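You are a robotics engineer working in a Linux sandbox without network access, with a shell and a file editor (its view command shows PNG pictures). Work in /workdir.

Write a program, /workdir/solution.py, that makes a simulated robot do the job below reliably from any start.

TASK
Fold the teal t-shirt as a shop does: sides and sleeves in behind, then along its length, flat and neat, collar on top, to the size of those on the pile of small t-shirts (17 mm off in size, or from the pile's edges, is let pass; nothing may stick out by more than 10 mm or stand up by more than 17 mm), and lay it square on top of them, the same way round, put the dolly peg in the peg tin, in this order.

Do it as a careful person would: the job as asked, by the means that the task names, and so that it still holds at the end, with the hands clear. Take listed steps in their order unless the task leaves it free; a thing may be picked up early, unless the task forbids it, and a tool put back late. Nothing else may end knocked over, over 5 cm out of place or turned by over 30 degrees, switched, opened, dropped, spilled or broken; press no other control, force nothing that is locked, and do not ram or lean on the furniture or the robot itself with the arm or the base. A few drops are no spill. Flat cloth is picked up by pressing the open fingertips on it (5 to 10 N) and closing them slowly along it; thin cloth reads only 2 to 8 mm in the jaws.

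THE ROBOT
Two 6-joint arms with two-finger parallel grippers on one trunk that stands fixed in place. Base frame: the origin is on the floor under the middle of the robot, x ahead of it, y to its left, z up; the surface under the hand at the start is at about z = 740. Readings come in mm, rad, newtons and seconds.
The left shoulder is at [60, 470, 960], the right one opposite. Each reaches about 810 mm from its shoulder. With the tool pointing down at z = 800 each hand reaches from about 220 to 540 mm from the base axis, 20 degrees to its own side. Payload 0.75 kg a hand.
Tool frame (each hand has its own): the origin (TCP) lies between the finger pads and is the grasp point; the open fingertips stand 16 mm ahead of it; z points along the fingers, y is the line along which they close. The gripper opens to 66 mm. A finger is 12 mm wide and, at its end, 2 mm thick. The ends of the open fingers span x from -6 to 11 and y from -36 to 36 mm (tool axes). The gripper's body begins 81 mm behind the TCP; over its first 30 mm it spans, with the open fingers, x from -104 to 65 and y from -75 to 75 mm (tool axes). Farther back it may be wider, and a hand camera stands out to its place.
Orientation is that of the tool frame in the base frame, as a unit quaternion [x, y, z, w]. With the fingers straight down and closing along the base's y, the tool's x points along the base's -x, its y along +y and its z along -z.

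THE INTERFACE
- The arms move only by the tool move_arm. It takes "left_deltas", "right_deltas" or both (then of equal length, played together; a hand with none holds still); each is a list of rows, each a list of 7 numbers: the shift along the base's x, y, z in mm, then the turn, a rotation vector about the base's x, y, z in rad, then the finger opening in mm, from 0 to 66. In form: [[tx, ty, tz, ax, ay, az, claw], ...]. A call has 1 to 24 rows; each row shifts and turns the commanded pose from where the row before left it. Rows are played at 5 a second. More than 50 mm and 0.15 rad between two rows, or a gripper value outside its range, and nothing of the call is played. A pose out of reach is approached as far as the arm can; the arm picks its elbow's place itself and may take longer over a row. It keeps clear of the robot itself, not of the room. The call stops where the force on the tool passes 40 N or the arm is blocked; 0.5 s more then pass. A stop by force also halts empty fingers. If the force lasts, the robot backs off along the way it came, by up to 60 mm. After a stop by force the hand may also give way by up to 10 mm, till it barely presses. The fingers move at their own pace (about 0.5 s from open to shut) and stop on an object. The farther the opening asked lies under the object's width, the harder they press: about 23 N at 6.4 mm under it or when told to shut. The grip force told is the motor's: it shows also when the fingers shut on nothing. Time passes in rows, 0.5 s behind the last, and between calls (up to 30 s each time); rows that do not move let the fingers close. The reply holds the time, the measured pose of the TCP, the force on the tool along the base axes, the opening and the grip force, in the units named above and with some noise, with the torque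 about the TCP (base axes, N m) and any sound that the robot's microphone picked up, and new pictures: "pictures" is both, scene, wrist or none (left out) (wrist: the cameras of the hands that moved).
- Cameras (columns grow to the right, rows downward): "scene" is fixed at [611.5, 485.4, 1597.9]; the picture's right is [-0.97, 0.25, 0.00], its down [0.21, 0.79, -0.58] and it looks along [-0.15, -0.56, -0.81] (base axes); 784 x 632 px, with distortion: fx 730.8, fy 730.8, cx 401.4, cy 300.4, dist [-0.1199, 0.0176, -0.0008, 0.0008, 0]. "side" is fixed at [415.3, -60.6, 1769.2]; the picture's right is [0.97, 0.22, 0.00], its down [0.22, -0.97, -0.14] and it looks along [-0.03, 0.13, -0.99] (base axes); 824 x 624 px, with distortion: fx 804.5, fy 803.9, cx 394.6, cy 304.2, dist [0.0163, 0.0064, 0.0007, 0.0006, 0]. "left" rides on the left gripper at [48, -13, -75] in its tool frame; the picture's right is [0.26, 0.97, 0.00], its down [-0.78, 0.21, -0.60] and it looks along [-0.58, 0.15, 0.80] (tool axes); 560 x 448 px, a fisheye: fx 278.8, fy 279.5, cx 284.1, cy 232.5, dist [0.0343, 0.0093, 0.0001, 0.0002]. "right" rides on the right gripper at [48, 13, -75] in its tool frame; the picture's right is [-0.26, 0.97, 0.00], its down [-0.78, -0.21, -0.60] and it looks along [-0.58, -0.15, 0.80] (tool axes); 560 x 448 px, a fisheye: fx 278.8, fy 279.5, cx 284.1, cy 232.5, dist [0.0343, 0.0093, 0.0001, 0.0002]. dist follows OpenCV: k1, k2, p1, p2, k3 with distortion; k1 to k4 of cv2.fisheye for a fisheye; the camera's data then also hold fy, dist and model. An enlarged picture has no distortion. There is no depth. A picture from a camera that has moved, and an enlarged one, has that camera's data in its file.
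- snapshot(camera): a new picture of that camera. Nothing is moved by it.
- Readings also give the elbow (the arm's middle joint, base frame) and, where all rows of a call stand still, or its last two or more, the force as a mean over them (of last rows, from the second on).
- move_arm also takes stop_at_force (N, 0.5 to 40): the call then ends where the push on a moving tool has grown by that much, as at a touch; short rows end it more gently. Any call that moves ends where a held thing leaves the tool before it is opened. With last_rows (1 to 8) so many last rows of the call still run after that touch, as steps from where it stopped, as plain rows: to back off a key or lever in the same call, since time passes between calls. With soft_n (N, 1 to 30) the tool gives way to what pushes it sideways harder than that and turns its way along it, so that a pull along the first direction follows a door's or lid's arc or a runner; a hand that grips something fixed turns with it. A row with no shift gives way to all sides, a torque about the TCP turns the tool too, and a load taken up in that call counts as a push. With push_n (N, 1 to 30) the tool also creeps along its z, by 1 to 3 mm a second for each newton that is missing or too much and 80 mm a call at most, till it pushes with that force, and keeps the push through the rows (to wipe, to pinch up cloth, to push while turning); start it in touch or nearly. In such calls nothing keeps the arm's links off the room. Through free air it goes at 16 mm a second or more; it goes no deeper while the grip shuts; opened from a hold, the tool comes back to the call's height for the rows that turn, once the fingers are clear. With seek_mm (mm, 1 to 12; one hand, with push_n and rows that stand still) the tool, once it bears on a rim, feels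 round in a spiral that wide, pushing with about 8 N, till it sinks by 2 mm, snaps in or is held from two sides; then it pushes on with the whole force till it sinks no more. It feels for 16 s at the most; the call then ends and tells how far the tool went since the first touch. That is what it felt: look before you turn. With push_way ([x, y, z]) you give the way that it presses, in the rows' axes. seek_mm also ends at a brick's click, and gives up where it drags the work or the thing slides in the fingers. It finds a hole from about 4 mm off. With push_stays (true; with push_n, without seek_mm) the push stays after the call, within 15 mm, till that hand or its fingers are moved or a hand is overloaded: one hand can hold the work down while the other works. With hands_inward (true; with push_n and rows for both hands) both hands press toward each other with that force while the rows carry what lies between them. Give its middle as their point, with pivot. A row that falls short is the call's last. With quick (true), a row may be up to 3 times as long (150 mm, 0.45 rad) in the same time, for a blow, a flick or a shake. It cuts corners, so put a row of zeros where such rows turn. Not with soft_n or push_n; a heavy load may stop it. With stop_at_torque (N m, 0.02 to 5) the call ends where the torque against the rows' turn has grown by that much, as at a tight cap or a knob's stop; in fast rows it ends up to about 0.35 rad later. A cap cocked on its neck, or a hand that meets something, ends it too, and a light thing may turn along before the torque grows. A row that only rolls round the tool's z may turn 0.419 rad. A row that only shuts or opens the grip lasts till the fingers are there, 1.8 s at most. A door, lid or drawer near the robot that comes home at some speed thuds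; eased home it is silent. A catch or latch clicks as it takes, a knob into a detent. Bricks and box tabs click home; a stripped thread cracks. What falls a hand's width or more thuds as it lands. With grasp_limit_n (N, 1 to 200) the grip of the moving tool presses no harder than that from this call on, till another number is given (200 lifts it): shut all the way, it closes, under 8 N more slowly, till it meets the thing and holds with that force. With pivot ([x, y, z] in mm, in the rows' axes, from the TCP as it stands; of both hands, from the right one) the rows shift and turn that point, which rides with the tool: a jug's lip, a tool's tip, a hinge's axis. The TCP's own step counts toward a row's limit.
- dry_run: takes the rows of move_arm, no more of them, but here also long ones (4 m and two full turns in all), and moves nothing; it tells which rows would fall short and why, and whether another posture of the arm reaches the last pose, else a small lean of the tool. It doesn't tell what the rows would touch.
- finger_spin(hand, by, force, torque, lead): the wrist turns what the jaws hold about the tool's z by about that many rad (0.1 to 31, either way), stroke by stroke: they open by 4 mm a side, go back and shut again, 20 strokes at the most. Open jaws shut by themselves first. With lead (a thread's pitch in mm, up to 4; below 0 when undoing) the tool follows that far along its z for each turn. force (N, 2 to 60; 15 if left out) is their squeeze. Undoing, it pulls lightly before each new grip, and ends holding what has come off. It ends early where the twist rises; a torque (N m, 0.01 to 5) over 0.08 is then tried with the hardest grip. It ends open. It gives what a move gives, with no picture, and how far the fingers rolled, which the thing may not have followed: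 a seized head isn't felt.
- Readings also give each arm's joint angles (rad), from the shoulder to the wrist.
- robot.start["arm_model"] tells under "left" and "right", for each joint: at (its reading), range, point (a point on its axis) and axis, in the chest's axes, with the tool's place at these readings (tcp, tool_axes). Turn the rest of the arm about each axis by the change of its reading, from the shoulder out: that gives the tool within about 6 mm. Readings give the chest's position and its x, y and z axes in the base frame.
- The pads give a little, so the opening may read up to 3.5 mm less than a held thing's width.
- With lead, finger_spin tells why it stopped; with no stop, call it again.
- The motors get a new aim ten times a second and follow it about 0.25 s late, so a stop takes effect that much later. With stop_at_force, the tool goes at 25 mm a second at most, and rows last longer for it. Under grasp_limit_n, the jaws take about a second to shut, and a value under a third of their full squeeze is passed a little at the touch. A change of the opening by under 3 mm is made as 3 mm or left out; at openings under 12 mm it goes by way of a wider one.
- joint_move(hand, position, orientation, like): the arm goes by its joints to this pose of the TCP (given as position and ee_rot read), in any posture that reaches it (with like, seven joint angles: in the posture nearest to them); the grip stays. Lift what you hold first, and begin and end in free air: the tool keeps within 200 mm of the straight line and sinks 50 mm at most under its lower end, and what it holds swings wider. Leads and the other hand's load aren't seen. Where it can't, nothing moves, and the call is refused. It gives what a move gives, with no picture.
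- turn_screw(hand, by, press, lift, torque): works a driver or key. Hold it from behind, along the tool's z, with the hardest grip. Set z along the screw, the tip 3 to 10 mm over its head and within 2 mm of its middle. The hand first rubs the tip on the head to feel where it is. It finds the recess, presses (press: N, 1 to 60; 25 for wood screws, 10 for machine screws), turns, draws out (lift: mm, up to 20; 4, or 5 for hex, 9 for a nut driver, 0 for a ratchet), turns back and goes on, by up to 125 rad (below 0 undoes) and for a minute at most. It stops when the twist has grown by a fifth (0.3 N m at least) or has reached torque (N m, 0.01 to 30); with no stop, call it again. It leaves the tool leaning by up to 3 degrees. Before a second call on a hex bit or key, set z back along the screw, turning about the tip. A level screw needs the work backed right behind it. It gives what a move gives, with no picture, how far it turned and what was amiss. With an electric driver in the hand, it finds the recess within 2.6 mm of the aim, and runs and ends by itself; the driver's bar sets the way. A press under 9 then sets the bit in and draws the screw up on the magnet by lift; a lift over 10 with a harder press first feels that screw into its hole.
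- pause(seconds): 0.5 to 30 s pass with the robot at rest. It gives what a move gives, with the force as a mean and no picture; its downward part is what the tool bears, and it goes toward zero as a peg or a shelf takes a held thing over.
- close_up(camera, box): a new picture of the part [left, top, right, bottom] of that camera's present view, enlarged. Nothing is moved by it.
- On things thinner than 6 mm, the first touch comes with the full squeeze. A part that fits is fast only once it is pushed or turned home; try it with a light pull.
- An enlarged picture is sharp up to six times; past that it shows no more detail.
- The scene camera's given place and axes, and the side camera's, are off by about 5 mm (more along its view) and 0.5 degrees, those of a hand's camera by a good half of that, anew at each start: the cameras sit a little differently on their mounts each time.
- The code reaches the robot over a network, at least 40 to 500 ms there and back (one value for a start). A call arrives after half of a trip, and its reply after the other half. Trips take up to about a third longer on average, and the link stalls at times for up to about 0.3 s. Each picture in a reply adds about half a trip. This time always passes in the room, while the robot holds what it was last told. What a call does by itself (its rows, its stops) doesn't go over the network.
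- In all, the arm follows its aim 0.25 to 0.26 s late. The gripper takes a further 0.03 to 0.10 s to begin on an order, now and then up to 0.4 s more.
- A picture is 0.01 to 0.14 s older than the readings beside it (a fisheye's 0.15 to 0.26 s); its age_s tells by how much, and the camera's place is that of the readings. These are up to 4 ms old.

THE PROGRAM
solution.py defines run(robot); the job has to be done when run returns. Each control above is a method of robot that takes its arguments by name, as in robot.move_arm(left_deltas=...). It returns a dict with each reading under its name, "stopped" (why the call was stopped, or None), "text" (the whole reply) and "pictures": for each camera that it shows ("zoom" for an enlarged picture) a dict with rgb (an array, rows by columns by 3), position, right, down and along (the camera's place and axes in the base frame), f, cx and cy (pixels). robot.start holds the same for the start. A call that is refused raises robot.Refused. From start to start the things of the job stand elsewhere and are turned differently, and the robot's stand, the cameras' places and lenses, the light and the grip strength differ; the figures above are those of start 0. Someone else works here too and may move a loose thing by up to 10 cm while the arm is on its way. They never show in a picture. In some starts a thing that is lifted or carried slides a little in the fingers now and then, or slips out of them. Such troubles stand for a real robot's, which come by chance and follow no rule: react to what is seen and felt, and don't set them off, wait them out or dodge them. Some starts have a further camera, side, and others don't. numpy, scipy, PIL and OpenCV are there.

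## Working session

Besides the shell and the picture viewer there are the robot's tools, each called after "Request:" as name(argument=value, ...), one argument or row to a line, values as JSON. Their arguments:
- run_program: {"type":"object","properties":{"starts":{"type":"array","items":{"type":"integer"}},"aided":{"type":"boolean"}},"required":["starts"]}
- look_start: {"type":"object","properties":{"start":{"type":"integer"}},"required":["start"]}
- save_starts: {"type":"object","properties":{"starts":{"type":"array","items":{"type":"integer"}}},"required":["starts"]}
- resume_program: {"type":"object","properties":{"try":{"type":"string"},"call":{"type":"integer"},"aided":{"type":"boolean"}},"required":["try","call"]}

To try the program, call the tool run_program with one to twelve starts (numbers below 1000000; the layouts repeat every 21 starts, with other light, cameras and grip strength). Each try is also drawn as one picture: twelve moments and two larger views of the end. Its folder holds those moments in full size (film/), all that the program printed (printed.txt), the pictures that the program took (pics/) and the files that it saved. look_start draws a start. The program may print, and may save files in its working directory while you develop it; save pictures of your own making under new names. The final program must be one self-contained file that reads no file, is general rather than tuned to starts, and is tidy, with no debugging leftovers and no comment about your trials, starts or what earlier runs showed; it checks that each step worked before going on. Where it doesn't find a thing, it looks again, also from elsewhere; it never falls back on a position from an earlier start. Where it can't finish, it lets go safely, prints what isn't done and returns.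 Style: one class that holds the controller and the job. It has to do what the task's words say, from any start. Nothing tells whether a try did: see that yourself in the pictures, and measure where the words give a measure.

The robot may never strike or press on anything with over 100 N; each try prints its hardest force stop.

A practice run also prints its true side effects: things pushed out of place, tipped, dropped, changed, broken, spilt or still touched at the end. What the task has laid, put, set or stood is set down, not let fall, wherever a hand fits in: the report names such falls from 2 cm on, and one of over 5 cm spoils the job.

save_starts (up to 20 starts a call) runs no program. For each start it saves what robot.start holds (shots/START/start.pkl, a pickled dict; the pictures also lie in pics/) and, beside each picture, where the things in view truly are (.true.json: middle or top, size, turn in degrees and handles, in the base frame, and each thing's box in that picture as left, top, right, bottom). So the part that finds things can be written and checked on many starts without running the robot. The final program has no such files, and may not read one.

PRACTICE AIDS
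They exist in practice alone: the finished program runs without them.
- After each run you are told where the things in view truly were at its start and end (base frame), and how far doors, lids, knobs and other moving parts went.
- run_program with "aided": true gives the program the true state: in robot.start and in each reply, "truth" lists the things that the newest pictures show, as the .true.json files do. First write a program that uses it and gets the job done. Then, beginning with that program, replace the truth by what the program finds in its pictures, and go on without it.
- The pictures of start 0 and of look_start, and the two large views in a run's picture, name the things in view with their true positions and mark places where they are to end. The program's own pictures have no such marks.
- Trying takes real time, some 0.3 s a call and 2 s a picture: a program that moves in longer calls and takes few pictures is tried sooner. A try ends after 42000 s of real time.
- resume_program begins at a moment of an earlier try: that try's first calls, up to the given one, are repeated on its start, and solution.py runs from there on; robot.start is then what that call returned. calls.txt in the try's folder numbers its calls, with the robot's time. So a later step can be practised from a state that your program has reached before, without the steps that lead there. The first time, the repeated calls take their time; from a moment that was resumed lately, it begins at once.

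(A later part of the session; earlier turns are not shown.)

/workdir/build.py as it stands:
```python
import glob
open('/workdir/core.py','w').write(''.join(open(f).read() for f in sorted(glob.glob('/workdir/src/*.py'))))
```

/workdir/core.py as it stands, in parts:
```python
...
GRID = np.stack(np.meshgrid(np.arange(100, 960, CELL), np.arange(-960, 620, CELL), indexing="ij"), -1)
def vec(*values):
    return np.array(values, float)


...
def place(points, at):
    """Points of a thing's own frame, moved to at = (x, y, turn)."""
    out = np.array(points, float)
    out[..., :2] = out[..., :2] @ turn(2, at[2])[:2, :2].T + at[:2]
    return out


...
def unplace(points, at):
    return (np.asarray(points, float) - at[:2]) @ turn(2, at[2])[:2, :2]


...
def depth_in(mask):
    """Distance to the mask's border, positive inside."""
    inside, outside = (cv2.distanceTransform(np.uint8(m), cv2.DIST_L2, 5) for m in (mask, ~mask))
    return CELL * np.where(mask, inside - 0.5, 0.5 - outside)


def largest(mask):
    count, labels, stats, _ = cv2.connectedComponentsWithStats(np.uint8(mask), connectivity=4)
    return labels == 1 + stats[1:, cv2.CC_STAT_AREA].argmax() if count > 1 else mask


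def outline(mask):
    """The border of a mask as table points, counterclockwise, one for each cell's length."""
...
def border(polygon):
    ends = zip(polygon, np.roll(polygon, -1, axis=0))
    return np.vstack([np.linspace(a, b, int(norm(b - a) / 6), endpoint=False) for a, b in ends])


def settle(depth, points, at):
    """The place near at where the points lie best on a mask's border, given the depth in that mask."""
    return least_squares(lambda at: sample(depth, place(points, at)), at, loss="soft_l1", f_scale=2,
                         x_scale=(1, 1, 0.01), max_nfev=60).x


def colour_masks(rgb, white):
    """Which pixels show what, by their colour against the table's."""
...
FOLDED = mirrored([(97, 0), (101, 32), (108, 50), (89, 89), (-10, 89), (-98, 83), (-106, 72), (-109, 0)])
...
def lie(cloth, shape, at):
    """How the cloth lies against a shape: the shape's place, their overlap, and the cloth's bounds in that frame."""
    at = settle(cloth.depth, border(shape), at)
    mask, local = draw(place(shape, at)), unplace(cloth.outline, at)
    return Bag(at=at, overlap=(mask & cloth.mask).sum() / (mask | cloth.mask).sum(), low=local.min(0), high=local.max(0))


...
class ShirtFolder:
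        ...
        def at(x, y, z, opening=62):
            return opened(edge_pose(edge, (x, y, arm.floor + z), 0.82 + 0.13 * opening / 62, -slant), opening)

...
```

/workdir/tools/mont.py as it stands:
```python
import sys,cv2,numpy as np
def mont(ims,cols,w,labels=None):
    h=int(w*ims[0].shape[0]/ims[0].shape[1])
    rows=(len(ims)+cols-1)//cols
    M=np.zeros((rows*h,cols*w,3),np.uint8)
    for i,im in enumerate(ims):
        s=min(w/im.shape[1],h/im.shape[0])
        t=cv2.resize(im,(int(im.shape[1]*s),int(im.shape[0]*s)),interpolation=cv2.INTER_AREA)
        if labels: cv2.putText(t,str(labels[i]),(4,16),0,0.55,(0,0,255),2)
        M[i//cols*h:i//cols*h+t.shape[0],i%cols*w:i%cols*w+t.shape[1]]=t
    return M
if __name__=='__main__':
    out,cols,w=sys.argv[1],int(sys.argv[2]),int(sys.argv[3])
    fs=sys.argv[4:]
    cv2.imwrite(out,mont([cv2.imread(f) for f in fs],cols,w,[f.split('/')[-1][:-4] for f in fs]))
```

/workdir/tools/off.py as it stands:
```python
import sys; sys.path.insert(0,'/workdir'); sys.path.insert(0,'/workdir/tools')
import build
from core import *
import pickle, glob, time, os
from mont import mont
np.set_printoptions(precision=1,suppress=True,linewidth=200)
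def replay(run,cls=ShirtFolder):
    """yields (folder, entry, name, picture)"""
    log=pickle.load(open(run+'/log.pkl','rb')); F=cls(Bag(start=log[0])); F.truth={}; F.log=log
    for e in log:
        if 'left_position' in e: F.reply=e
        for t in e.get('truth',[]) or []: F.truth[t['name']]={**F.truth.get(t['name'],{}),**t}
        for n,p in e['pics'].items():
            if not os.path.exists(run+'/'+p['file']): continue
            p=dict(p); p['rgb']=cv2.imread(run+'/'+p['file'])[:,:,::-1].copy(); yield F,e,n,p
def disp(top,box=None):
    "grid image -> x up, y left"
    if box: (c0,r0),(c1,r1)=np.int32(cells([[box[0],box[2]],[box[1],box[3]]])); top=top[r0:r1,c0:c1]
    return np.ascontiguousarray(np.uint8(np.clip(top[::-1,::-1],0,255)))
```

```bash
cd /workdir && ls -d runs/040* && cat tools/zs.py && cat tools/last.sh && for d in runs/040*; do echo $d; grep -E "^(SQ|LYING|NUDGE|TIDY|REPORT)" $d/out.txt | cut -c1-200; done | head -150
```

```text
runs/040_start105
runs/040_start107
runs/040_start108
runs/040_start111
runs/040_start114
runs/040_start115
runs/040_start118
runs/040_start121
runs/040_start122
runs/040_start123
runs/040_start124
runs/040_start125
from off import *
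out,cols,w=sys.argv[1],int(sys.argv[2]),int(sys.argv[3]); ims=[];lab=[]
for r in sys.argv[4:]:
    fs=sorted(glob.glob(r+'/z*.jpg')) if not r.endswith('.jpg') else [r]
    for f in fs:
        im=cv2.imread(f); s=min(im.shape[:2]); im=cv2.getRectSubPix(im,(s,s),(im.shape[1]/2,im.shape[0]/2))
        ims.append(cv2.resize(im,(w,w),interpolation=cv2.INTER_AREA)); lab.append(f[5:8]+f.split('/')[-1][1:-4])
cv2.imwrite(out,mont(ims,cols,w,lab))
cd /workdir; r=$(ls -d runs/* | tail -1); date; echo $r; grep -E "${G:-.}" $r/out.txt | grep -v look_from | cut -c1-170; rm -f a.png; python tools/zs.py a.png ${1:-4} ${2:-400} $r
runs/040_start105
SQ [262.5  -4.3] 2.4 [ -4.6 -93.3] [429.4  98.5] size [434.  191.7] width 182.6
SQ [486.  -16.5] 2.4 [-113.2  -97.1] [117.8  96.3] size [231.  193.3] width 187.1
REPORT folded com [-18.  -4.] neck [100.  -4.] [[-110, -90], [86, -95], [99, 80], [-104, 90]] z 13.0 60.0 slab [521.0, -539.0] -58.0
LYING [ 7.4 -0. ] -2.6 [-98.1 -98.8] [103.4  89.5] size [202.4 185. ] 0.836 True False
REPORT on1 com [ 2. -5.] neck [ 92. -17.] [[-86, -75], [95, -101], [89, 79], [-97, 54]] z 19.0 57.0 slab [519.0, -534.0] -61.0
NUDGE [-65.  40.] [-20.6  -6.5]
LYING [-0.  -0.6] 0.4 [-108.5  -96.1] [98.6 89.3] size [206.8 185.6] 0.847 True False
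REPORT on2 com [-2. -6.] neck [ 89. -11.] [[-86, -79], [95, -96], [82, 86], [-110, 49]] z 18.0 54.0 slab [519.0, -534.0] -61.0
LYING [ 1.7 -1.2] 2.4 [-108.   -97.9] [103.5  90.9] size [207.6 190.3] 0.865 True False
REPORT on3 com [-2. -5.] neck [92. -7.] [[-81, -86], [96, -99], [82, 88], [-110, 49]] z 16.0 46.0 slab [519.0, -534.0] -61.0
TIDY False
runs/040_start107
SQ [243.5  -4.5] 2.5 [ -2.7 -91.8] [430.2  92.6] size [432.9 184.4] width 177.9
SQ [478.9 -14.7] 0.6 [-106.3  -96.5] [109.3  98.4] size [215.7 194.9] width 189.8
REPORT folded com [-11.  -0.] neck [100.  -9.] [[-94, -92], [93, -87], [90, 87], [-101, 88]] z 13.0 42.0 slab [380.0, -717.0] -117.0
LYING [ 1.6 -5.4] 1.6 [-105.5  -90. ] [114.7  82.9] size [220.4 175.4] 0.863 True False
REPORT on1 com [-5. -7.] neck [ 77. -13.] [[-98, -81], [108, -88], [80, 69], [-103, 63]] z 17.0 48.0 slab [381.0, -717.0] -117.0
NUDGE [-15. -40.] [-7.8 16.7]
LYING [ 0.5 -3.6] 2.4 [-107.2  -88.5] [115.6  84.9] size [221.9 177.4] 0.865 True False
REPORT on2 com [-5. -5.] neck [ 77. -12.] [[-98, -79], [108, -88], [80, 69], [-104, 65]] z 15.0 48.0 slab [381.0, -717.0] -117.0
LYING [-0.6 -3.1] 1.1 [-108.2  -89.9] [115.3  86.5] size [222.2 178. ] 0.880 True False
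REPORT on3 com [-5. -5.] neck [ 76. -11.] [[-98, -81], [108, -88], [82, 72], [-103, 68]] z 14.0 44.0 slab [381.0, -717.0] -117.0
TIDY True
runs/040_start108
SQ [268.4  -8.3] 1.6 [ -3.8 -93. ] [430.9  92.9] size [434.7 186. ] width 177.4
SQ [483.9 -19.1] 2.0 [-114.1  -95.4] [117.4  93.4] size [231.5 188.8] width 182.8
REPORT folded com [-22.  -2.] neck [95. -2.] [[-116, -83], [79, -94], [84, 95], [-113, 82]] z 12.0 38.0 slab [544.0, -649.0] -59.0
LYING [3.1 1.1] 1.5 [-109.1  -91.7] [108.3  90.4] size [214.6 183.3] 0.854 True False
REPORT on1 com [0. 1.] neck [ 95. -10.] [[-75, -81], [108, -85], [84, 83], [-103, 57]] z 18.0 55.0 slab [542.0, -645.0] -61.0
LYING [4.3 0.5] 1.6 [-108.6  -95.4] [112.7  91. ] size [218.1 187.2] 0.870 True False
REPORT on2 com [0. 1.] neck [99. -6.] [[-75, -81], [101, -98], [83, 84], [-108, 60]] z 15.0 42.0 slab [542.0, -645.0] -61.0
TIDY True
runs/040_start111
SQ [247.8 -20.5] 4.9 [ -7.1 -97.6] [435.3 103.4] size [442.4 200.9] width 185.0
SQ [483.2 -14.7] -0.2 [-107.1 -101.2] [112.6 102.7] size [219.7 203.9] width 196.1
REPORT folded com [-8.  3.] neck [107. -17.] [[-99, -85], [94, -94], [94, 78], [-88, 90]] z 13.0 46.0 slab [541.0, -505.0] -107.0
LYING [-0.2 -3. ] 1.7 [-107.1  -93.2] [109.   88.6] size [215.9 183.3] 0.891 True False
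REPORT on1 com [-10.  -3.] neck [82.  6.] [[-95, -75], [96, -93], [82, 74], [-107, 68]] z 18.0 51.0 slab [540.0, -506.0] -107.0
LYING [-0.7 -3.9] 2.7 [-109.5  -93.4] [109.6  87.8] size [215.  184.5] 0.905 True False
REPORT on2 com [-10.  -3.] neck [81.  8.] [[-95, -79], [95, -93], [84, 76], [-111, 68]] z 15.0 41.0 slab [540.0, -506.0] -107.0
TIDY True
runs/040_start114
SQ [241.  -25.9] 7.4 [  -2.1 -110.5] [434.7 117.2] size [436.8 227.8] width 205.1
SQ [483.3 -28.7] 3.5 [-109.3 -109.1] [115.  115.2] size [224.3 224.2] width 206.5
REPORT folded com [-15.   3.] neck [99. -2.] [[-106, -89], [66, -105], [85, 106], [-103, 97]] z 13.0 53.0 slab [514.0, -644.0] -115.0
LYING [-1.6  0.5] 2.7 [-108.4  -92. ] [108.6  95.7] size [215.5 189.3] 0.876 True False
REPORT on1 com [-6.  3.] neck [93. -8.] [[-100, -65], [104, -89], [66, 95], [-107, 64]] z 17.0 43.0 slab [514.0, -644.0] -115.0
LYING [-2.5 -1.2] 4.7 [-110.6  -91.8] [110.3  96.3] size [214.5 190.8] 0.892 True False
REPORT on2 com [-6.  3.] neck [94. -8.] [[-99, -67], [105, -90], [65, 97], [-112, 63]] z 14.0 36.0 slab [514.0, -644.0] -115.0
TIDY True
runs/040_start115
SQ [237.9  -1.3] 5.3 [ -8.  -91.7] [432.2  97. ] size [440.2 188.7] width 179.3
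SQ [483.2 -13.3] 7.7 [-114.  -107.4] [106.6 105.9] size [220.6 213.3] width 199.7
REPORT folded com [-8. -7.] neck [ 96. -26.] [[-114, -82], [94, -93], [105, 64], [-80, 87]] z 12.0 39.0 slab [382.0, -621.0] -66.0
LYING [ 2.8 -1.8] 5.1 [-109.9  -91.3] [116.4  91.9] size [216.5 185.7] 0.887 True False
REPORT on1 com [-0. -9.] neck [91.  6.] [[-88, -87], [117, -90], [76, 73], [-116, 50]] z 15.0 42.0 slab [381.0, -615.0] -69.0
NUDGE [-65. -40.] [-14.2  16.8]
LYING [ 0.7 -1.9] 4.1 [-110.1  -92.6] [112.3  91.9] size [214.6 187. ] 0.891 True False
REPORT on2 com [-2. -8.] neck [89.  4.] [[-91, -85], [110, -95], [76, 73], [-118, 54]] z 14.0 42.0 slab [381.0, -615.0] -69.0
NUDGE [-65. -40.] [-9.4 17. ]
LYING [-1.  -1.2] 2.6 [-110.1  -93.5] [109.7  91.6] size [215.4 186.7] 0.892 True False
REPORT on3 com [-3. -7.] neck [89.  3.] [[-92, -83], [106, -97], [77, 71], [-117, 56]] z 14.0 42.0 slab [381.0, -615.0] -69.0
LYING [-0.7 -0.6] 3.7 [-111.1  -93.8] [112.   92.7] size [216.4 188.2] 0.897 True False
REPORT on4 com [-3. -7.] neck [90.  7.] [[-85, -88], [108, -95], [70, 80], [-118, 57]] z 13.0 38.0 slab [381.0, -615.0] -69.0
TIDY True
runs/040_start118
runs/040_start121
SQ [236.2  -3. ] 1.3 [  2.8 -96.1] [418.3  93.1] size [415.4 189.3] width 180.1
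SQ [487.3 -16.4] 0.8 [-110.1  -93.1] [121.8  94.8] size [231.9 187.9] width 182.5
REPORT folded com [-15.  -5.] neck [103. -27.] [[-112, -86], [91, -99], [96, 82], [-112, 81]] z 14.0 57.0 slab [432.0, -750.0] -72.0
LYING [15.3 -6.5] -11.4 [-82.7 -96.8] [131.2  96.1] size [220.4 192.8] 0.812 True False
REPORT on1 com [ 7. -7.] neck [118. -19.] [[-72, -102], [102, -98], [120, 20], [-78, 78]] z 21.0 58.0 slab [432.0, -745.0] -75.0
NUDGE [35. 40.] [-33.6  19.5]
LYING [13.2  4.1] -1.1 [-94.  -94.9] [129.1  98.6] size [223.4 193.9] 0.845 True False
REPORT on2 com [-1.  0.] neck [112.  10.] [[-72, -102], [106, -80], [114, 48], [-97, 77]] z 19.0 58.0 slab [432.0, -745.0] -75.0
NUDGE [-15.   0.] [-24.6  -8.2]
LYING [6.8 0.7] -0.9 [-102.2  -96.8] [122.7  93.2] size [225.3 189.8] 0.856 True False
REPORT on3 com [-6. -4.] neck [106.   9.] [[-73, -103], [97, -86], [108, 47], [-104, 72]] z 17.0 47.0 slab [432.0, -745.0] -75.0
NUDGE [-65.   0.] [-18.5  -4.6]
LYING [3.9 0.3] -0.2 [-105.7  -96.7] [120.8  91.4] size [226.3 188. ] 0.862 True False
REPORT on4 com [-7. -3.] neck [105.   8.] [[-74, -102], [96, -87], [107, 46], [-99, 79]] z 17.0 47.0 slab [432.0, -745.0] -75.0
LYING [5.9 1.1] 2.0 [-104.4  -96.7] [121.4  93.6] size [226.1 189.9] 0.877 True False
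REPORT on5 com [-6. -4.] neck [108.  12.] [[-74, -102], [100, -86], [95, 58], [-101, 78]] z 16.0 43.0 slab [432.0, -745.0] -75.0
TIDY True
runs/040_start122
SQ [261.7 -34.8] 9.6 [  -4.1 -107. ] [431.3 113. ] size [435.4 219.9] width 191.2
SQ [485.3 -17.4] 1.5 [-110.3 -104.5] [117.1 109. ] size [227.4 213.5] width 200.1
REPORT folded com [-12.   1.] neck [107. -20.] [[-107, -83], [86, -102], [92, 84], [-101, 80]] z 13.0 47.0 slab [606.0, -593.0] -66.0
LYING [-0.2 -1.4] 5.5 [-108.6  -86.5] [106.7  88.2] size [206.8 179.6] 0.809 True False
REPORT on1 com [ 0. -4.] neck [82. -4.] [[-84, -76], [103, -76], [71, 75], [-110, 47]] z 19.0 55.0 slab [606.0, -593.0] -66.0
NUDGE [-65.  40.] [ 9.7 18.2]
LYING [0.6 1.2] 2.5 [-106.1  -87.1] [106.7  90.1] size [208.8 179.1] 0.816 True False
REPORT on2 com [ 1. -3.] neck [81. -4.] [[-90, -67], [91, -93], [71, 75], [-108, 52]] z 19.0 54.0 slab [606.0, -593.0] -66.0
LYING [ 1.  -1.4] 6.1 [-109.4  -86.2] [108.2  88.6] size [208.  178.8] 0.820 True False
REPORT on3 com [ 1. -4.] neck [82. -4.] [[-86, -75], [92, -93], [72, 76], [-111, 51]] z 16.0 46.0 slab [606.0, -593.0] -66.0
TIDY False
runs/040_start123
SQ [250.1  20.1] -2.1 [ -1.2 -93. ] [426.   93.8] size [427.2 186.8] width 181.8
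SQ [487.2 -16.2] 2.3 [-111.6  -93.9] [113.1  95.9] size [224.7 189.8] width 184.3
REPORT folded com [-8. -4.] neck [109.   4.] [[-94, -91], [96, -91], [103, 79], [-103, 85]] z 13.0 57.0 slab [358.0, -630.0] -71.0
LYING [5.  5.4] -4.0 [-100.2  -93.7] [109.5  94. ] size [211.5 182.8] 0.883 True False
REPORT on1 com [2. 6.] neck [ 96. -22.] [[-80, -59], [98, -98], [97, 75], [-90, 83]] z 19.0 49.0 slab [358.0, -630.0] -71.0
NUDGE [-65.   0.] [-10.4 -20.7]
LYING [-0.5 -2.5] 0.1 [-108.9  -97. ] [105.6  87.3] size [214.5 184.4] 0.878 True False
REPORT on2 com [-3. -1.] neck [ 93. -21.] [[-89, -71], [96, -100], [88, 75], [-101, 68]] z 17.0 47.0 slab [358.0, -630.0] -71.0
LYING [-0.7 -1. ] -0.8 [-109.5  -96.7] [104.6  87.8] size [214.2 184. ] 0.901 True False
REPORT on3 com [-3.  0.] neck [ 96. -17.] [[-90, -71], [98, -99], [88, 79], [-101, 71]] z 15.0 37.0 slab [358.0, -630.0] -71.0
TIDY True
runs/040_start124
SQ [236.9 -14.1] 2.3 [  0.2 -90.9] [424.7  92.2] size [424.5 183.1] width 179.2
SQ [484.9 -20.7] 3.4 [-111.8  -95.5] [118.6  96.3] size [230.4 191.8] width 186.4
REPORT folded com [-9. -5.] neck [104. -23.] [[-105, -85], [95, -98], [101, 81], [-97, 83]] z 13.0 50.0 slab [544.0, -500.0] -81.0
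LYING [7.3 0.7] -0.3 [-102.   -95.3] [114.6 102.7] size [216.9 197.7] 0.883 True False
REPORT on1 com [0. 3.] neck [83.  4.] [[-88, -71], [109, -95], [95, 79], [-98, 74]] z 17.0 42.0 slab [544.0, -500.0] -81.0
NUDGE [-65.   0.] [-19.2  -2.5]
LYING [4.5 1.3] -0.1 [-106.7  -94.1] [113.  103.5] size [219.8 197.4] 0.885 True False
REPORT on2 com [-2.  2.] neck [83.  8.] [[-88, -71], [109, -93], [91, 83], [-102, 73]] z 16.0 40.0 slab [544.0, -500.0] -81.0
LYING [4.7 3. ] 1.6 [-106.8  -94.5] [114.3 103.5] size [219.  200.1] 0.889 True False
REPORT on3 com [-2.  3.] neck [85. 12.] [[-88, -71], [108, -96], [90, 87], [-102, 74]] z 14.0 35.0 slab [544.0, -500.0] -81.0
TIDY False
runs/040_start125
SQ [250.4   8.5] 1.1 [ -1.5 -88.5] [426.3  87.7] size [427.8 176.2] width 173.2
SQ [482.2 -17.4] 3.1 [-110.5  -90. ] [112.5  89.6] size [222.9 179.6] width 174.9
REPORT folded com [-10.  -2.] neck [104.   1.] [[-97, -87], [91, -91], [105, 85], [-99, 79]] z 13.0 52.0 slab [346.0, -707.0] -81.0
LYING [2.5 2.3] 2.9 [-111.5  -86.2] [106.6  88.5] size [213.3 180.4] 0.838 True False
REPORT on1 com [-4.  4.] neck [ 95. -12.] [[-84, -66], [113, -87], [84, 68], [-108, 65]] z 19.0 56.0 slab [346.0, -707.0] -82.0
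NUDGE [ 35. -40.] [-13.4 -12.2]
LYING [ 2.4 -1.7] 1.8 [-110.6  -91.6] [110.5  84.8] size [217.4 179.7] 0.845 True False
REPORT on2 com [-4.  1.] neck [ 99. -13.] [[-85, -68], [108, -92], [86, 64], [-109, 62]] z 18.0 55.0 slab [346.0, -707.0] -82.0
LYING [ 1.6 -2. ] 2.7 [-112.9  -92.7] [110.5  86. ] size [217.9 182.4] 0.846 True False
REPORT on3 com [-5.  1.] neck [100. -11.] [[-87, -68], [109, -94], [85, 69], [-113, 61]] z 16.0 46.0 slab [346.0, -707.0] -82.0
TIDY False
```

```bash
cd /workdir && rm -f a.png b.png; L=""; for d in runs/040*; do f=$(ls $d/z*_on*.jpg 2>/dev/null | tail -1); L="$L $f"; done; python tools/zs.py a.png 4 420 $L; L=""; for d in runs/040*; do f=$(ls $d/z*_folded.jpg 2>/dev/null | tail -1); L="$L $f"; done; python tools/zs.py b.png 4 420 $L
```

```text
(no output)
```

View /workdir/a.png

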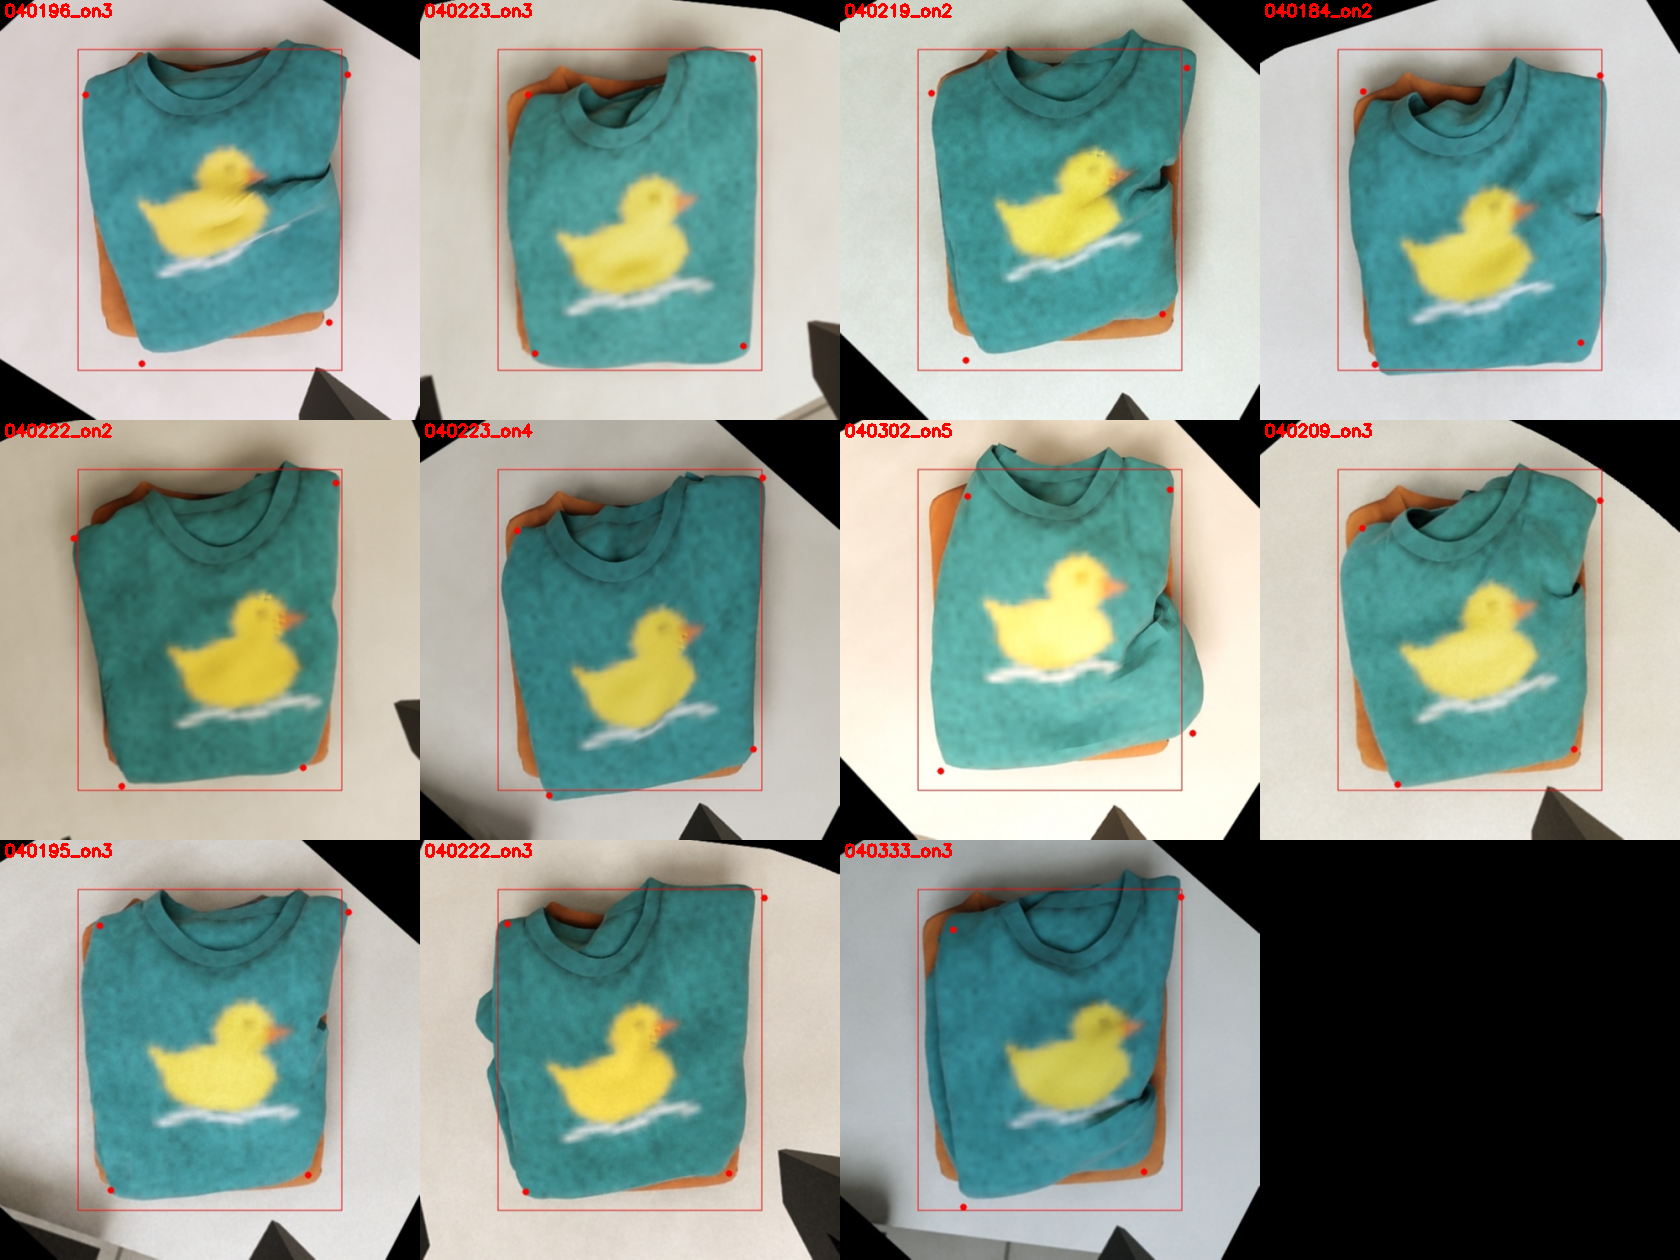

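View /workdir/b.png

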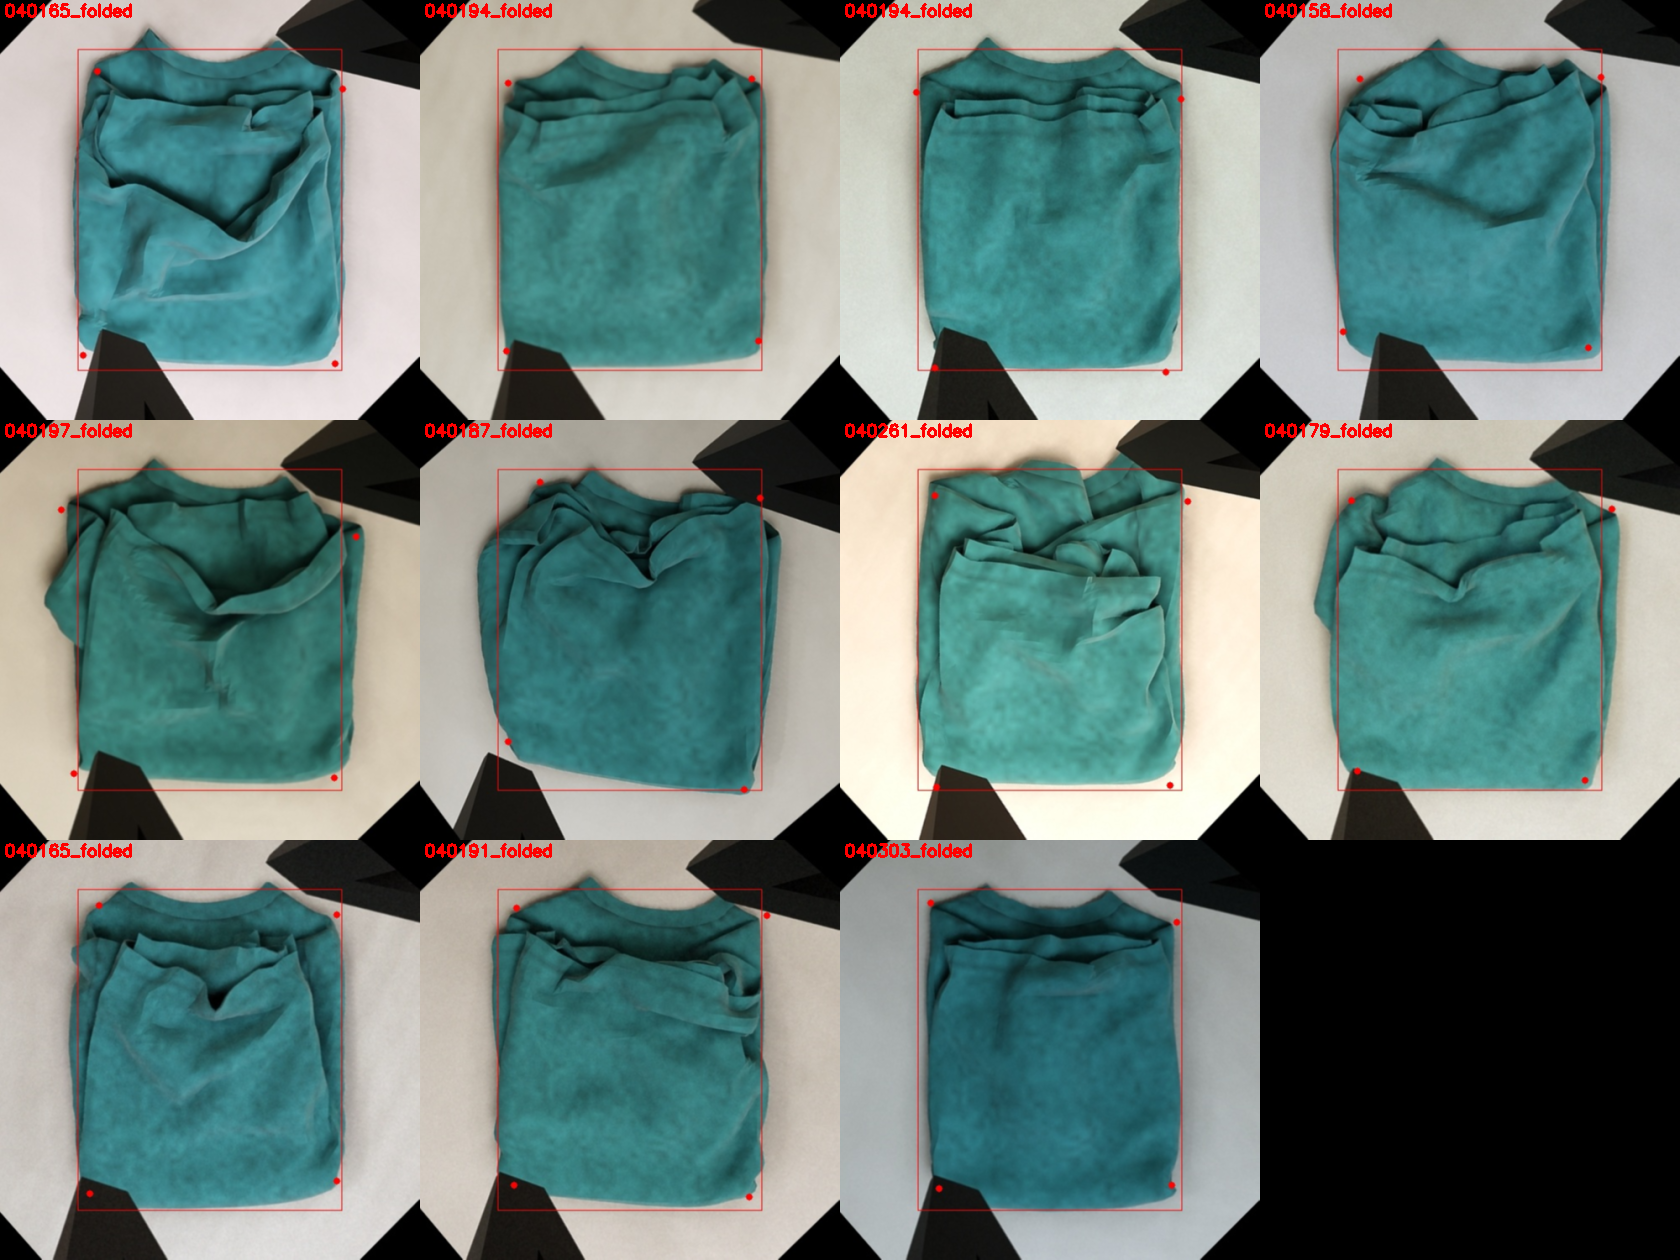

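```bash
cd /workdir && grep -n -B3 -A40 "^STACK" runs/040_start105/out.txt | cut -c1-170 | head -70; tail -n +176 runs/040_start105/calls.txt | head -12 | cut -c1-120; grep "^== " runs/040_start105/out.txt | cut -c1-220
```

```text
130-#175 fold_and_stack/stack t=366.8 real=134 r:[ 613. -625.  972.] t-0.2 e=[-0. -1. -2.] Fz=-5 g=7.8
131-#177 fold_and_stack/stack t=370.9 real=183 r:[ 518. -484.  815.] t-1.2 e=[-0. -1. -0.] Fz=5 g=7.8
132-#178 fold_and_stack/stack t=373.3 real=81 r:[ 482. -444.  915.] t-1.2 e=[ 0. -2. -3.] Fz=-5 g=35.7
133:STACK True [ 2.1 -1.2  1.6  0. ]
134-#179 look_from/travel t=378.2 real=8 r:[ 492. -493. 1017.] t0.2 e=[ -6.  38. -77.] Fz=-5 g=65.8
135-#180 look_from/travel t=383.1 real=4 r:[ 499. -534. 1094.] t0.2 e=[ 1. -2.  0.] Fz=6 g=65.8
136-FIT [ 537.9 -528.4] 30.7 0.836 [-107.4  -95.3] [95.  89.6] size [202.4 185. ]
137-LYING [ 7.4 -0. ] -2.6 [-98.1 -98.8] [103.4  89.5] size [202.4 185. ] 0.836 True False
138-REPORT on1 com [ 2. -5.] neck [ 92. -17.] [[-86, -75], [95, -101], [89, 79], [-97, 54]] z 19.0 57.0 slab [519.0, -534.0] -61.0
139-TIPS [[71, 14, 14], [76, -57, 17], [51, 41, 1], [27, 43, 16]]
140-NUDGE [-65.  40.] [-20.6  -6.5]
141-#183 touch/travel t=386.3 real=2 r:[ 456. -536.  854.] t0.1 e=[ 1. -2. -1.] Fz=4 g=23.8
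142-#184 tidy/touch t=389.0 real=69 r:[ 443. -551.  862.] t0.1 e=[ 1. -0. -0.] Fz=-6 g=23.8
143-#185 look_from/travel t=391.3 real=2 r:[ 498. -529. 1090.] t0.2 e=[-0.  2. -4.] Fz=-7 g=66.1
144-FIT [ 532.  -532.9] 33.7 0.847 [-108.3  -96.1] [98.5 89.5] size [206.8 185.6]
145-LYING [-0.  -0.6] 0.4 [-108.5  -96.1] [98.6 89.3] size [206.8 185.6] 0.847 True False
146-REPORT on2 com [-2. -6.] neck [ 89. -11.] [[-86, -79], [95, -96], [82, 86], [-110, 49]] z 18.0 54.0 slab [519.0, -534.0] -61.0
147-TIPS [[69, 17, 14], [75, -57, 16], [51, 42, 1], [23, 44, 15]]
148-#188 touch/travel t=395.5 real=3 r:[ 522. -492.  977.] t0.1 e=[-21. -38. 121.] Fz=4 g=60.0
149-#189 touch/travel t=398.6 real=3 r:[ 541. -456.  856.] t0.1 e=[-1. -2. -0.] Fz=3 g=60.0
150-#190 tidy/touch t=403.3 real=75 r:[ 608. -552.  855.] t0.1 e=[156. -39.  -1.] Fz=-1 g=60.0
151-#191 tidy/touch t=408.0 real=97 r:[ 510. -601.  858.] t0.1 e=[ 58. -88.   2.] Fz=-0 g=60.0
152-#192 tidy/touch t=412.5 real=77 r:[ 453. -510.  857.] t0.1 e=[1. 3. 1.] Fz=-6 g=60.0
153-#193 look_from/travel t=415.8 real=2 r:[ 479. -523.  989.] t0.2 e=[ -19.    8. -105.] Fz=-5 g=66.1
154-#194 look_from/travel t=418.9 real=2 r:[ 500. -534. 1093.] t0.2 e=[ 2. -2. -1.] Fz=-7 g=66.1
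155-FIT [ 533.7 -532.5] 35.6 0.865 [-107.7 -100. ] [100.   90.3] size [207.6 190.3]
156-LYING [ 1.7 -1.2] 2.4 [-108.   -97.9] [103.5  90.9] size [207.6 190.3] 0.865 True False
157-REPORT on3 com [-2. -5.] neck [92. -7.] [[-81, -86], [96, -99], [82, 88], [-110, 49]] z 16.0 46.0 slab [519.0, -534.0] -61.0
158-TIPS [[69, 18, 13], [75, -59, 14], [51, 42, 2], [25, 45, 14]]
159-TIDY False
160-#197 stand_clear/travel t=425.3 real=4 l:[ 298.  470. 1081.] t0.0 e=[-2. -0.  1.] Fz=-2 g=65.8 r:[ 303. -470. 1077.] t0.0 e=[ 3. -0. -3.] Fz=4 g=66.1
161-#198 look_from/travel t=428.6 real=3 r:[ 455. -710.  939.] t0.8 e=[-1.  0. -1.] Fz=-2 g=66.1
162-#201 look_from/travel t=433.6 real=3 r:[ 484. -525.  951.] t0.8 e=[ -20. -184.   11.] Fz=-2 g=66.1
163-#202 look_from/travel t=434.9 real=1 r:[ 489. -510.  950.] t0.8 e=[ -16. -169.   11.] Fz=1 g=66.1
164-    !! ["right hand out of reach, approached as far as the arm can: row 2 (row 2: the arm can't take that pose from this posture; short by 4.0 mm and 0.105 rad)"]
165-#204 look_from/travel t=441.2 real=3 r:[ 505. -338.  942.] t0.8 e=[0. 3. 3.] Fz=-1 g=66.1
166-#207 look_from/travel t=445.1 real=2 l:[ 379.  342. 1119.] t0.4 e=[-81. 127. -41.] Fz=-6 g=65.8 r:[ 480. -281. 1052.] t0.4 e=[  20.  -66. -108.] Fz=-4 g=66.1
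167-#208 look_from/travel t=448.4 real=3 l:[ 458.  214. 1159.] t0.4 e=[-2. -1. -1.] Fz=-9 g=65.8 r:[ 460. -218. 1164.] t0.4 e=[-0. -3.  4.] Fz=-9 g=66.1
168-#213 look_from/travel t=454.2 real=4 l:[ 418.  201. 1150.] t0.1 e=[40. 16. 10.] Fz=-5 g=65.8 r:[ 418. -199. 1150.] t0.1 e=[ 40. -14.  10.] Fz=-7 g=66.1
169-#214 look_from/travel t=457.8 real=3 l:[ 378.  187. 1141.] t0.1 e=[0. 2. 1.] Fz=-1 g=65.8 r:[ 378. -185. 1140.] t0.1 e=[-0.  0. -0.] Fz=-8 g=66.1
170-#217 look_from/travel t=463.0 real=3 l:[ 388.  380. 1177.] t0.2 e=[ -12. -176.  -33.] Fz=6 g=65.8 r:[ 389. -379. 1178.] t0.2 e=[-11. 177. -32.] Fz=8 g=66.1
171-#218 look_from/travel t=466.3 real=2 l:[ 401.  555. 1208.] t0.2 e=[ 1. -1. -2.] Fz=-11 g=65.8 r:[ 399. -556. 1212.] t0.2 e=[-1.  0.  2.] Fz=-11 g=66.1
172-==  job n=220 area=11860 hid=0.00 duck=1804 [[571.0, -485.0, 815.0], [613.0, -549.0, 816.0], [543.0, -473.0, 804.0], [519.0, -483.0, 816.0]] [603.0, -495.0, 805.0] [5
173-#221 pinch/travel t=474.5 real=5 r:[ 516. -485.  863.] t0.1 e=[-1.  1. -0.] Fz=3 g=36.0
176 367.1 s close_up
177 370.9 s move_arm
178 373.3 s move_arm
179 378.2 s move_arm
180 383.1 s move_arm
181 383.2 s snapshot
182 383.7 s close_up
183 386.3 s move_arm
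184 389.0 s move_arm
185 391.3 s move_arm
186 391.5 s snapshot
187 392.1 s close_up
==  spread n=55 area=32640 hid=0.00 duck=0 [[555.0, -156.0, 741.0], [524.0, -97.0, 741.0], [503.0, -60.0, 745.0], [600.0, -225.0, 741.0]] [542.0, -34.0, 741.0] [537.0, -149.0, 766.0] 813.0
==  spread n=75 area=98472 hid=0.00 duck=0 [[419.0, -160.0, 742.0], [344.0, 91.0, 741.0], [510.0, 152.0, 741.0], [649.0, -157.0, 741.0]] [676.0, 84.0, 742.0] [544.0, 17.0, 751.0] 787.0
==  spread n=97 area=128568 hid=0.00 duck=0 [[284.0, -138.0, 742.0], [306.0, 128.0, 744.0], [566.0, 159.0, 741.0], [576.0, -152.0, 741.0]] [677.0, 9.0, 742.0] [492.0, -2.0, 746.0] 767.0
==  checked n=110 area=105128 hid=0.00 duck=0 [[274.0, -128.0, 742.0], [307.0, 83.0, 752.0], [554.0, 54.0, 755.0], [574.0, -151.0, 741.0]] [676.0, 12.0, 742.0] [489.0, -14.0, 747.0] 772.0
==  checked n=123 area=73028 hid=0.01 duck=0 [[274.0, -18.0, 762.0], [293.0, 60.0, 751.0], [544.0, 47.0, 755.0], [595.0, -46.0, 756.0]] [670.0, 11.0, 742.0] [484.0, 5.0, 748.0] 773.0
==  checked n=139 area=39904 hid=0.00 duck=0 [[634.0, -10.0, 751.0], [607.0, 78.0, 785.0], [540.0, 45.0, 753.0], [592.0, -46.0, 755.0]] [667.0, 13.0, 742.0] [551.0, 5.0, 754.0] 802.0
==  checked n=153 area=40268 hid=0.00 duck=0 [[551.0, -39.0, 753.0], [528.0, 60.0, 775.0], [459.0, 21.0, 754.0], [510.0, -74.0, 755.0]] [586.0, -16.0, 742.0] [468.0, -21.0, 753.0] 800.0
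==  job n=220 area=11860 hid=0.00 duck=1804 [[571.0, -485.0, 815.0], [613.0, -549.0, 816.0], [543.0, -473.0, 804.0], [519.0, -483.0, 816.0]] [603.0, -495.0, 805.0] [520.0, -539.0, 818.0] 848.0
==  job n=232 area=28396 hid=0.00 duck=0 [[510.0, 48.0, 742.0], [489.0, -6.0, 742.0], [474.0, -37.0, 771.0], [336.0, 2.0, 771.0]] [391.0, -40.0, 783.0] [385.0, -11.0, 762.0] 804.0
```

```bash
cd /workdir && cat tools/off.py | head -60; cat tools/ed.py; cat > tools/halves.py <<'EOF'
from off import *
AT=vec(500,-300,0)
def shape(f):
    im=cv2.imread(f)[:,:,::-1]; white=np.median(im[5:40,:].reshape(-1,3)[im[5:40,:].reshape(-1,3).min(1)>90],axis=0)
    m=colour_masks(im,white); mask=ndimage.binary_fill_holes(m.teal)
    g=unplace(GRID,AT); uv=np.float32(250-g[...,::-1]/.6)
    mask=largest(cv2.remap(np.float32(mask),uv[...,0],uv[...,1],cv2.INTER_LINEAR)>.5)
    return Bag(mask=mask,depth=depth_in(mask),outline=outline(mask))
def half(c,sgn,at):
    pts=border(FOLDED); pts=pts[pts[:,0]*sgn>15]; mid=vec(55*sgn,0)
    a=settle(c.depth,pts-mid,vec(*place(mid,at),at[2])); return vec(*(unplace(a[:2],AT)-mid),np.degrees(a[2]))
if __name__=='__main__':
  for r in sys.argv[1:]:
    print(r); nud=[l.strip() for l in open(r+'/out.txt') if l.startswith('NUDGE')]
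    for i,f in enumerate(sorted(glob.glob(r+'/z*_on*.jpg'))):
        c=shape(f); fit=lie(c,FOLDED,AT)
        print('  ',vec(*(fit.at-AT)[:2],np.degrees(fit.at[2])).round(),f'{fit.overlap:.3f}','low',half(c,-1,fit.at).round(),'up',half(c,1,fit.at).round(),nud[i] if i<len(nud) else '')
EOF
python tools/halves.py runs/040* runs/039*
```

```text
import sys; sys.path.insert(0,'/workdir'); sys.path.insert(0,'/workdir/tools')
import build
from core import *
import pickle, glob, time, os
from mont import mont
np.set_printoptions(precision=1,suppress=True,linewidth=200)
def replay(run,cls=ShirtFolder):
    """yields (folder, entry, name, picture)"""
    log=pickle.load(open(run+'/log.pkl','rb')); F=cls(Bag(start=log[0])); F.truth={}; F.log=log
    for e in log:
        if 'left_position' in e: F.reply=e
        for t in e.get('truth',[]) or []: F.truth[t['name']]={**F.truth.get(t['name'],{}),**t}
        for n,p in e['pics'].items():
            if not os.path.exists(run+'/'+p['file']): continue
            p=dict(p); p['rgb']=cv2.imread(run+'/'+p['file'])[:,:,::-1].copy(); yield F,e,n,p
def disp(top,box=None):
    "grid image -> x up, y left"
    if box: (c0,r0),(c1,r1)=np.int32(cells([[box[0],box[2]],[box[1],box[3]]])); top=top[r0:r1,c0:c1]
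    return np.ascontiguousarray(np.uint8(np.clip(top[::-1,::-1],0,255)))
def sub(f,a,b):
    s=open(f).read(); assert a in s,(f,a[:80]); open(f,'w').write(s.replace(a,b))
def between(f,a,b,new):
    s=open(f).read(); i=s.index(a); j=s.index(b,i) if b else len(s); open(f,'w').write(s[:i]+new+s[j:])
G='/workdir/src/a_geometry.py'; V='/workdir/src/b_vision.py'; S='/workdir/src/b_wshirt.py'; C='/workdir/src/c_control.py'; D='/workdir/src/d_things.py'; E='/workdir/src/e_cloth.py'; F='/workdir/src/f_fold.py'
runs/040_start105
   [17. -4.  1.] 0.849 low [ 27. -11.  10.] up [ 5. -3. -1.] NUDGE [-65.  40.] [-20.6  -6.5]
   [11. -6.  5.] 0.854 low [ 20. -13.  16.] up [ 1. -2.  2.] 
   [12. -5.  6.] 0.869 low [ 22. -15.  17.] up [ 4. -1.  3.] 
runs/040_start107
   [-1. -6.  3.] 0.871 low [ 0. -6.  1.] up [-9. -6. 17.] NUDGE [-15. -40.] [-7.8 16.7]
   [-3. -3.  3.] 0.884 low [-1. -5.  2.] up [-9. -4. 17.] 
   [-4. -3.  2.] 0.890 low [-2. -4.  2.] up [-8. -3. 15.] 
runs/040_start108
   [11. -9.  4.] 0.859 low [ 20. -10.  18.] up [ 6. -6.  7.] 
   [13. -9.  4.] 0.867 low [ 20. -10.  16.] up [ 7. -6.  7.] 
runs/040_start111
   [-6. -6.  2.] 0.895 low [-4. -8.  2.] up [-16.  -2.  14.] 
   [-5. -6.  3.] 0.905 low [-4. -9.  3.] up [-15.  -3.  14.] 
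runs/040_start114
   [ 2. -1.  4.] 0.889 low [ 4. -3.  4.] up [-4.  1. 10.] 
   [ 2. -4.  6.] 0.901 low [ 4. -7.  6.] up [-3. -1. 11.] 
runs/040_start115
   [ 0. -6.  8.] 0.891 low [  4. -12.  11.] up [-7. -2. 19.] NUDGE [-65. -40.] [-14.2  16.8]
   [-2. -6.  6.] 0.884 low [ 0. -9.  9.] up [-9. -3. 17.] NUDGE [-65. -40.] [-9.4 17. ]
   [-3. -5.  4.] 0.884 low [-0. -6.  8.] up [-10.  -2.  15.] 
   [-3. -5.  5.] 0.890 low [-0. -7.  8.] up [-9. -3. 15.] 
runs/040_start118
runs/040_start121
   [21. -8. -6.] 0.806 low [35. -6.  3.] up [  9. -12.   6.] NUDGE [35. 40.] [-33.6  19.5]
   [16. -2. -1.] 0.849 low [26. -3.  9.] up [11. -5.  3.] NUDGE [-15.   0.] [-24.6  -8.2]
   [14. -4.  1.] 0.864 low [20. -6. 10.] up [11. -7.  4.] NUDGE [-65.   0.] [-18.5  -4.6]
   [12. -4.  2.] 0.869 low [15. -6. 10.] up [ 11. -10.   4.] 
   [14. -4.  3.] 0.888 low [16. -6.  9.] up [13. -7.  6.] 
runs/040_start122
   [ 3. -1.  7.] 0.834 low [ 8. -5. 12.] up [-11.   4.  22.] NUDGE [-65.  40.] [ 9.7 18.2]
   [5. 1. 5.] 0.839 low [ 9. -4. 11.] up [-11.   5.  22.] 
   [ 3. -1.  7.] 0.852 low [ 8. -6. 14.] up [-8.  4. 20.] 
runs/040_start123
   [10.  6. -3.] 0.878 low [16.  9.  6.] up [ 3.  2. -1.] NUDGE [-65.   0.] [-10.4 -20.7]
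   [5. 0. 1.] 0.883 low [ 9. -0. 10.] up [-0. -1.  0.] 
   [5. 0. 0.] 0.905 low [ 8. -1.  9.] up [ 2. -1.  2.] 
runs/040_start124
   [10.  4.  1.] 0.904 low [14.  4.  7.] up [4. 4. 8.] NUDGE [-65.   0.] [-19.2  -2.5]
   [8. 5. 1.] 0.899 low [10.  4.  9.] up [3. 5. 9.] 
   [8. 5. 1.] 0.902 low [10.  4.  9.] up [3. 5. 9.] 
runs/040_start125
   [11.  4.  5.] 0.847 low [18.  3. 15.] up [ 4.  4. 11.] NUDGE [ 35. -40.] [-13.4 -12.2]
   [12. -0.  2.] 0.843 low [18. -1. 15.] up [ 5. -0. 10.] 
   [11.  0.  2.] 0.853 low [17. -2. 17.] up [6. 0. 9.] 
runs/039_start89
```

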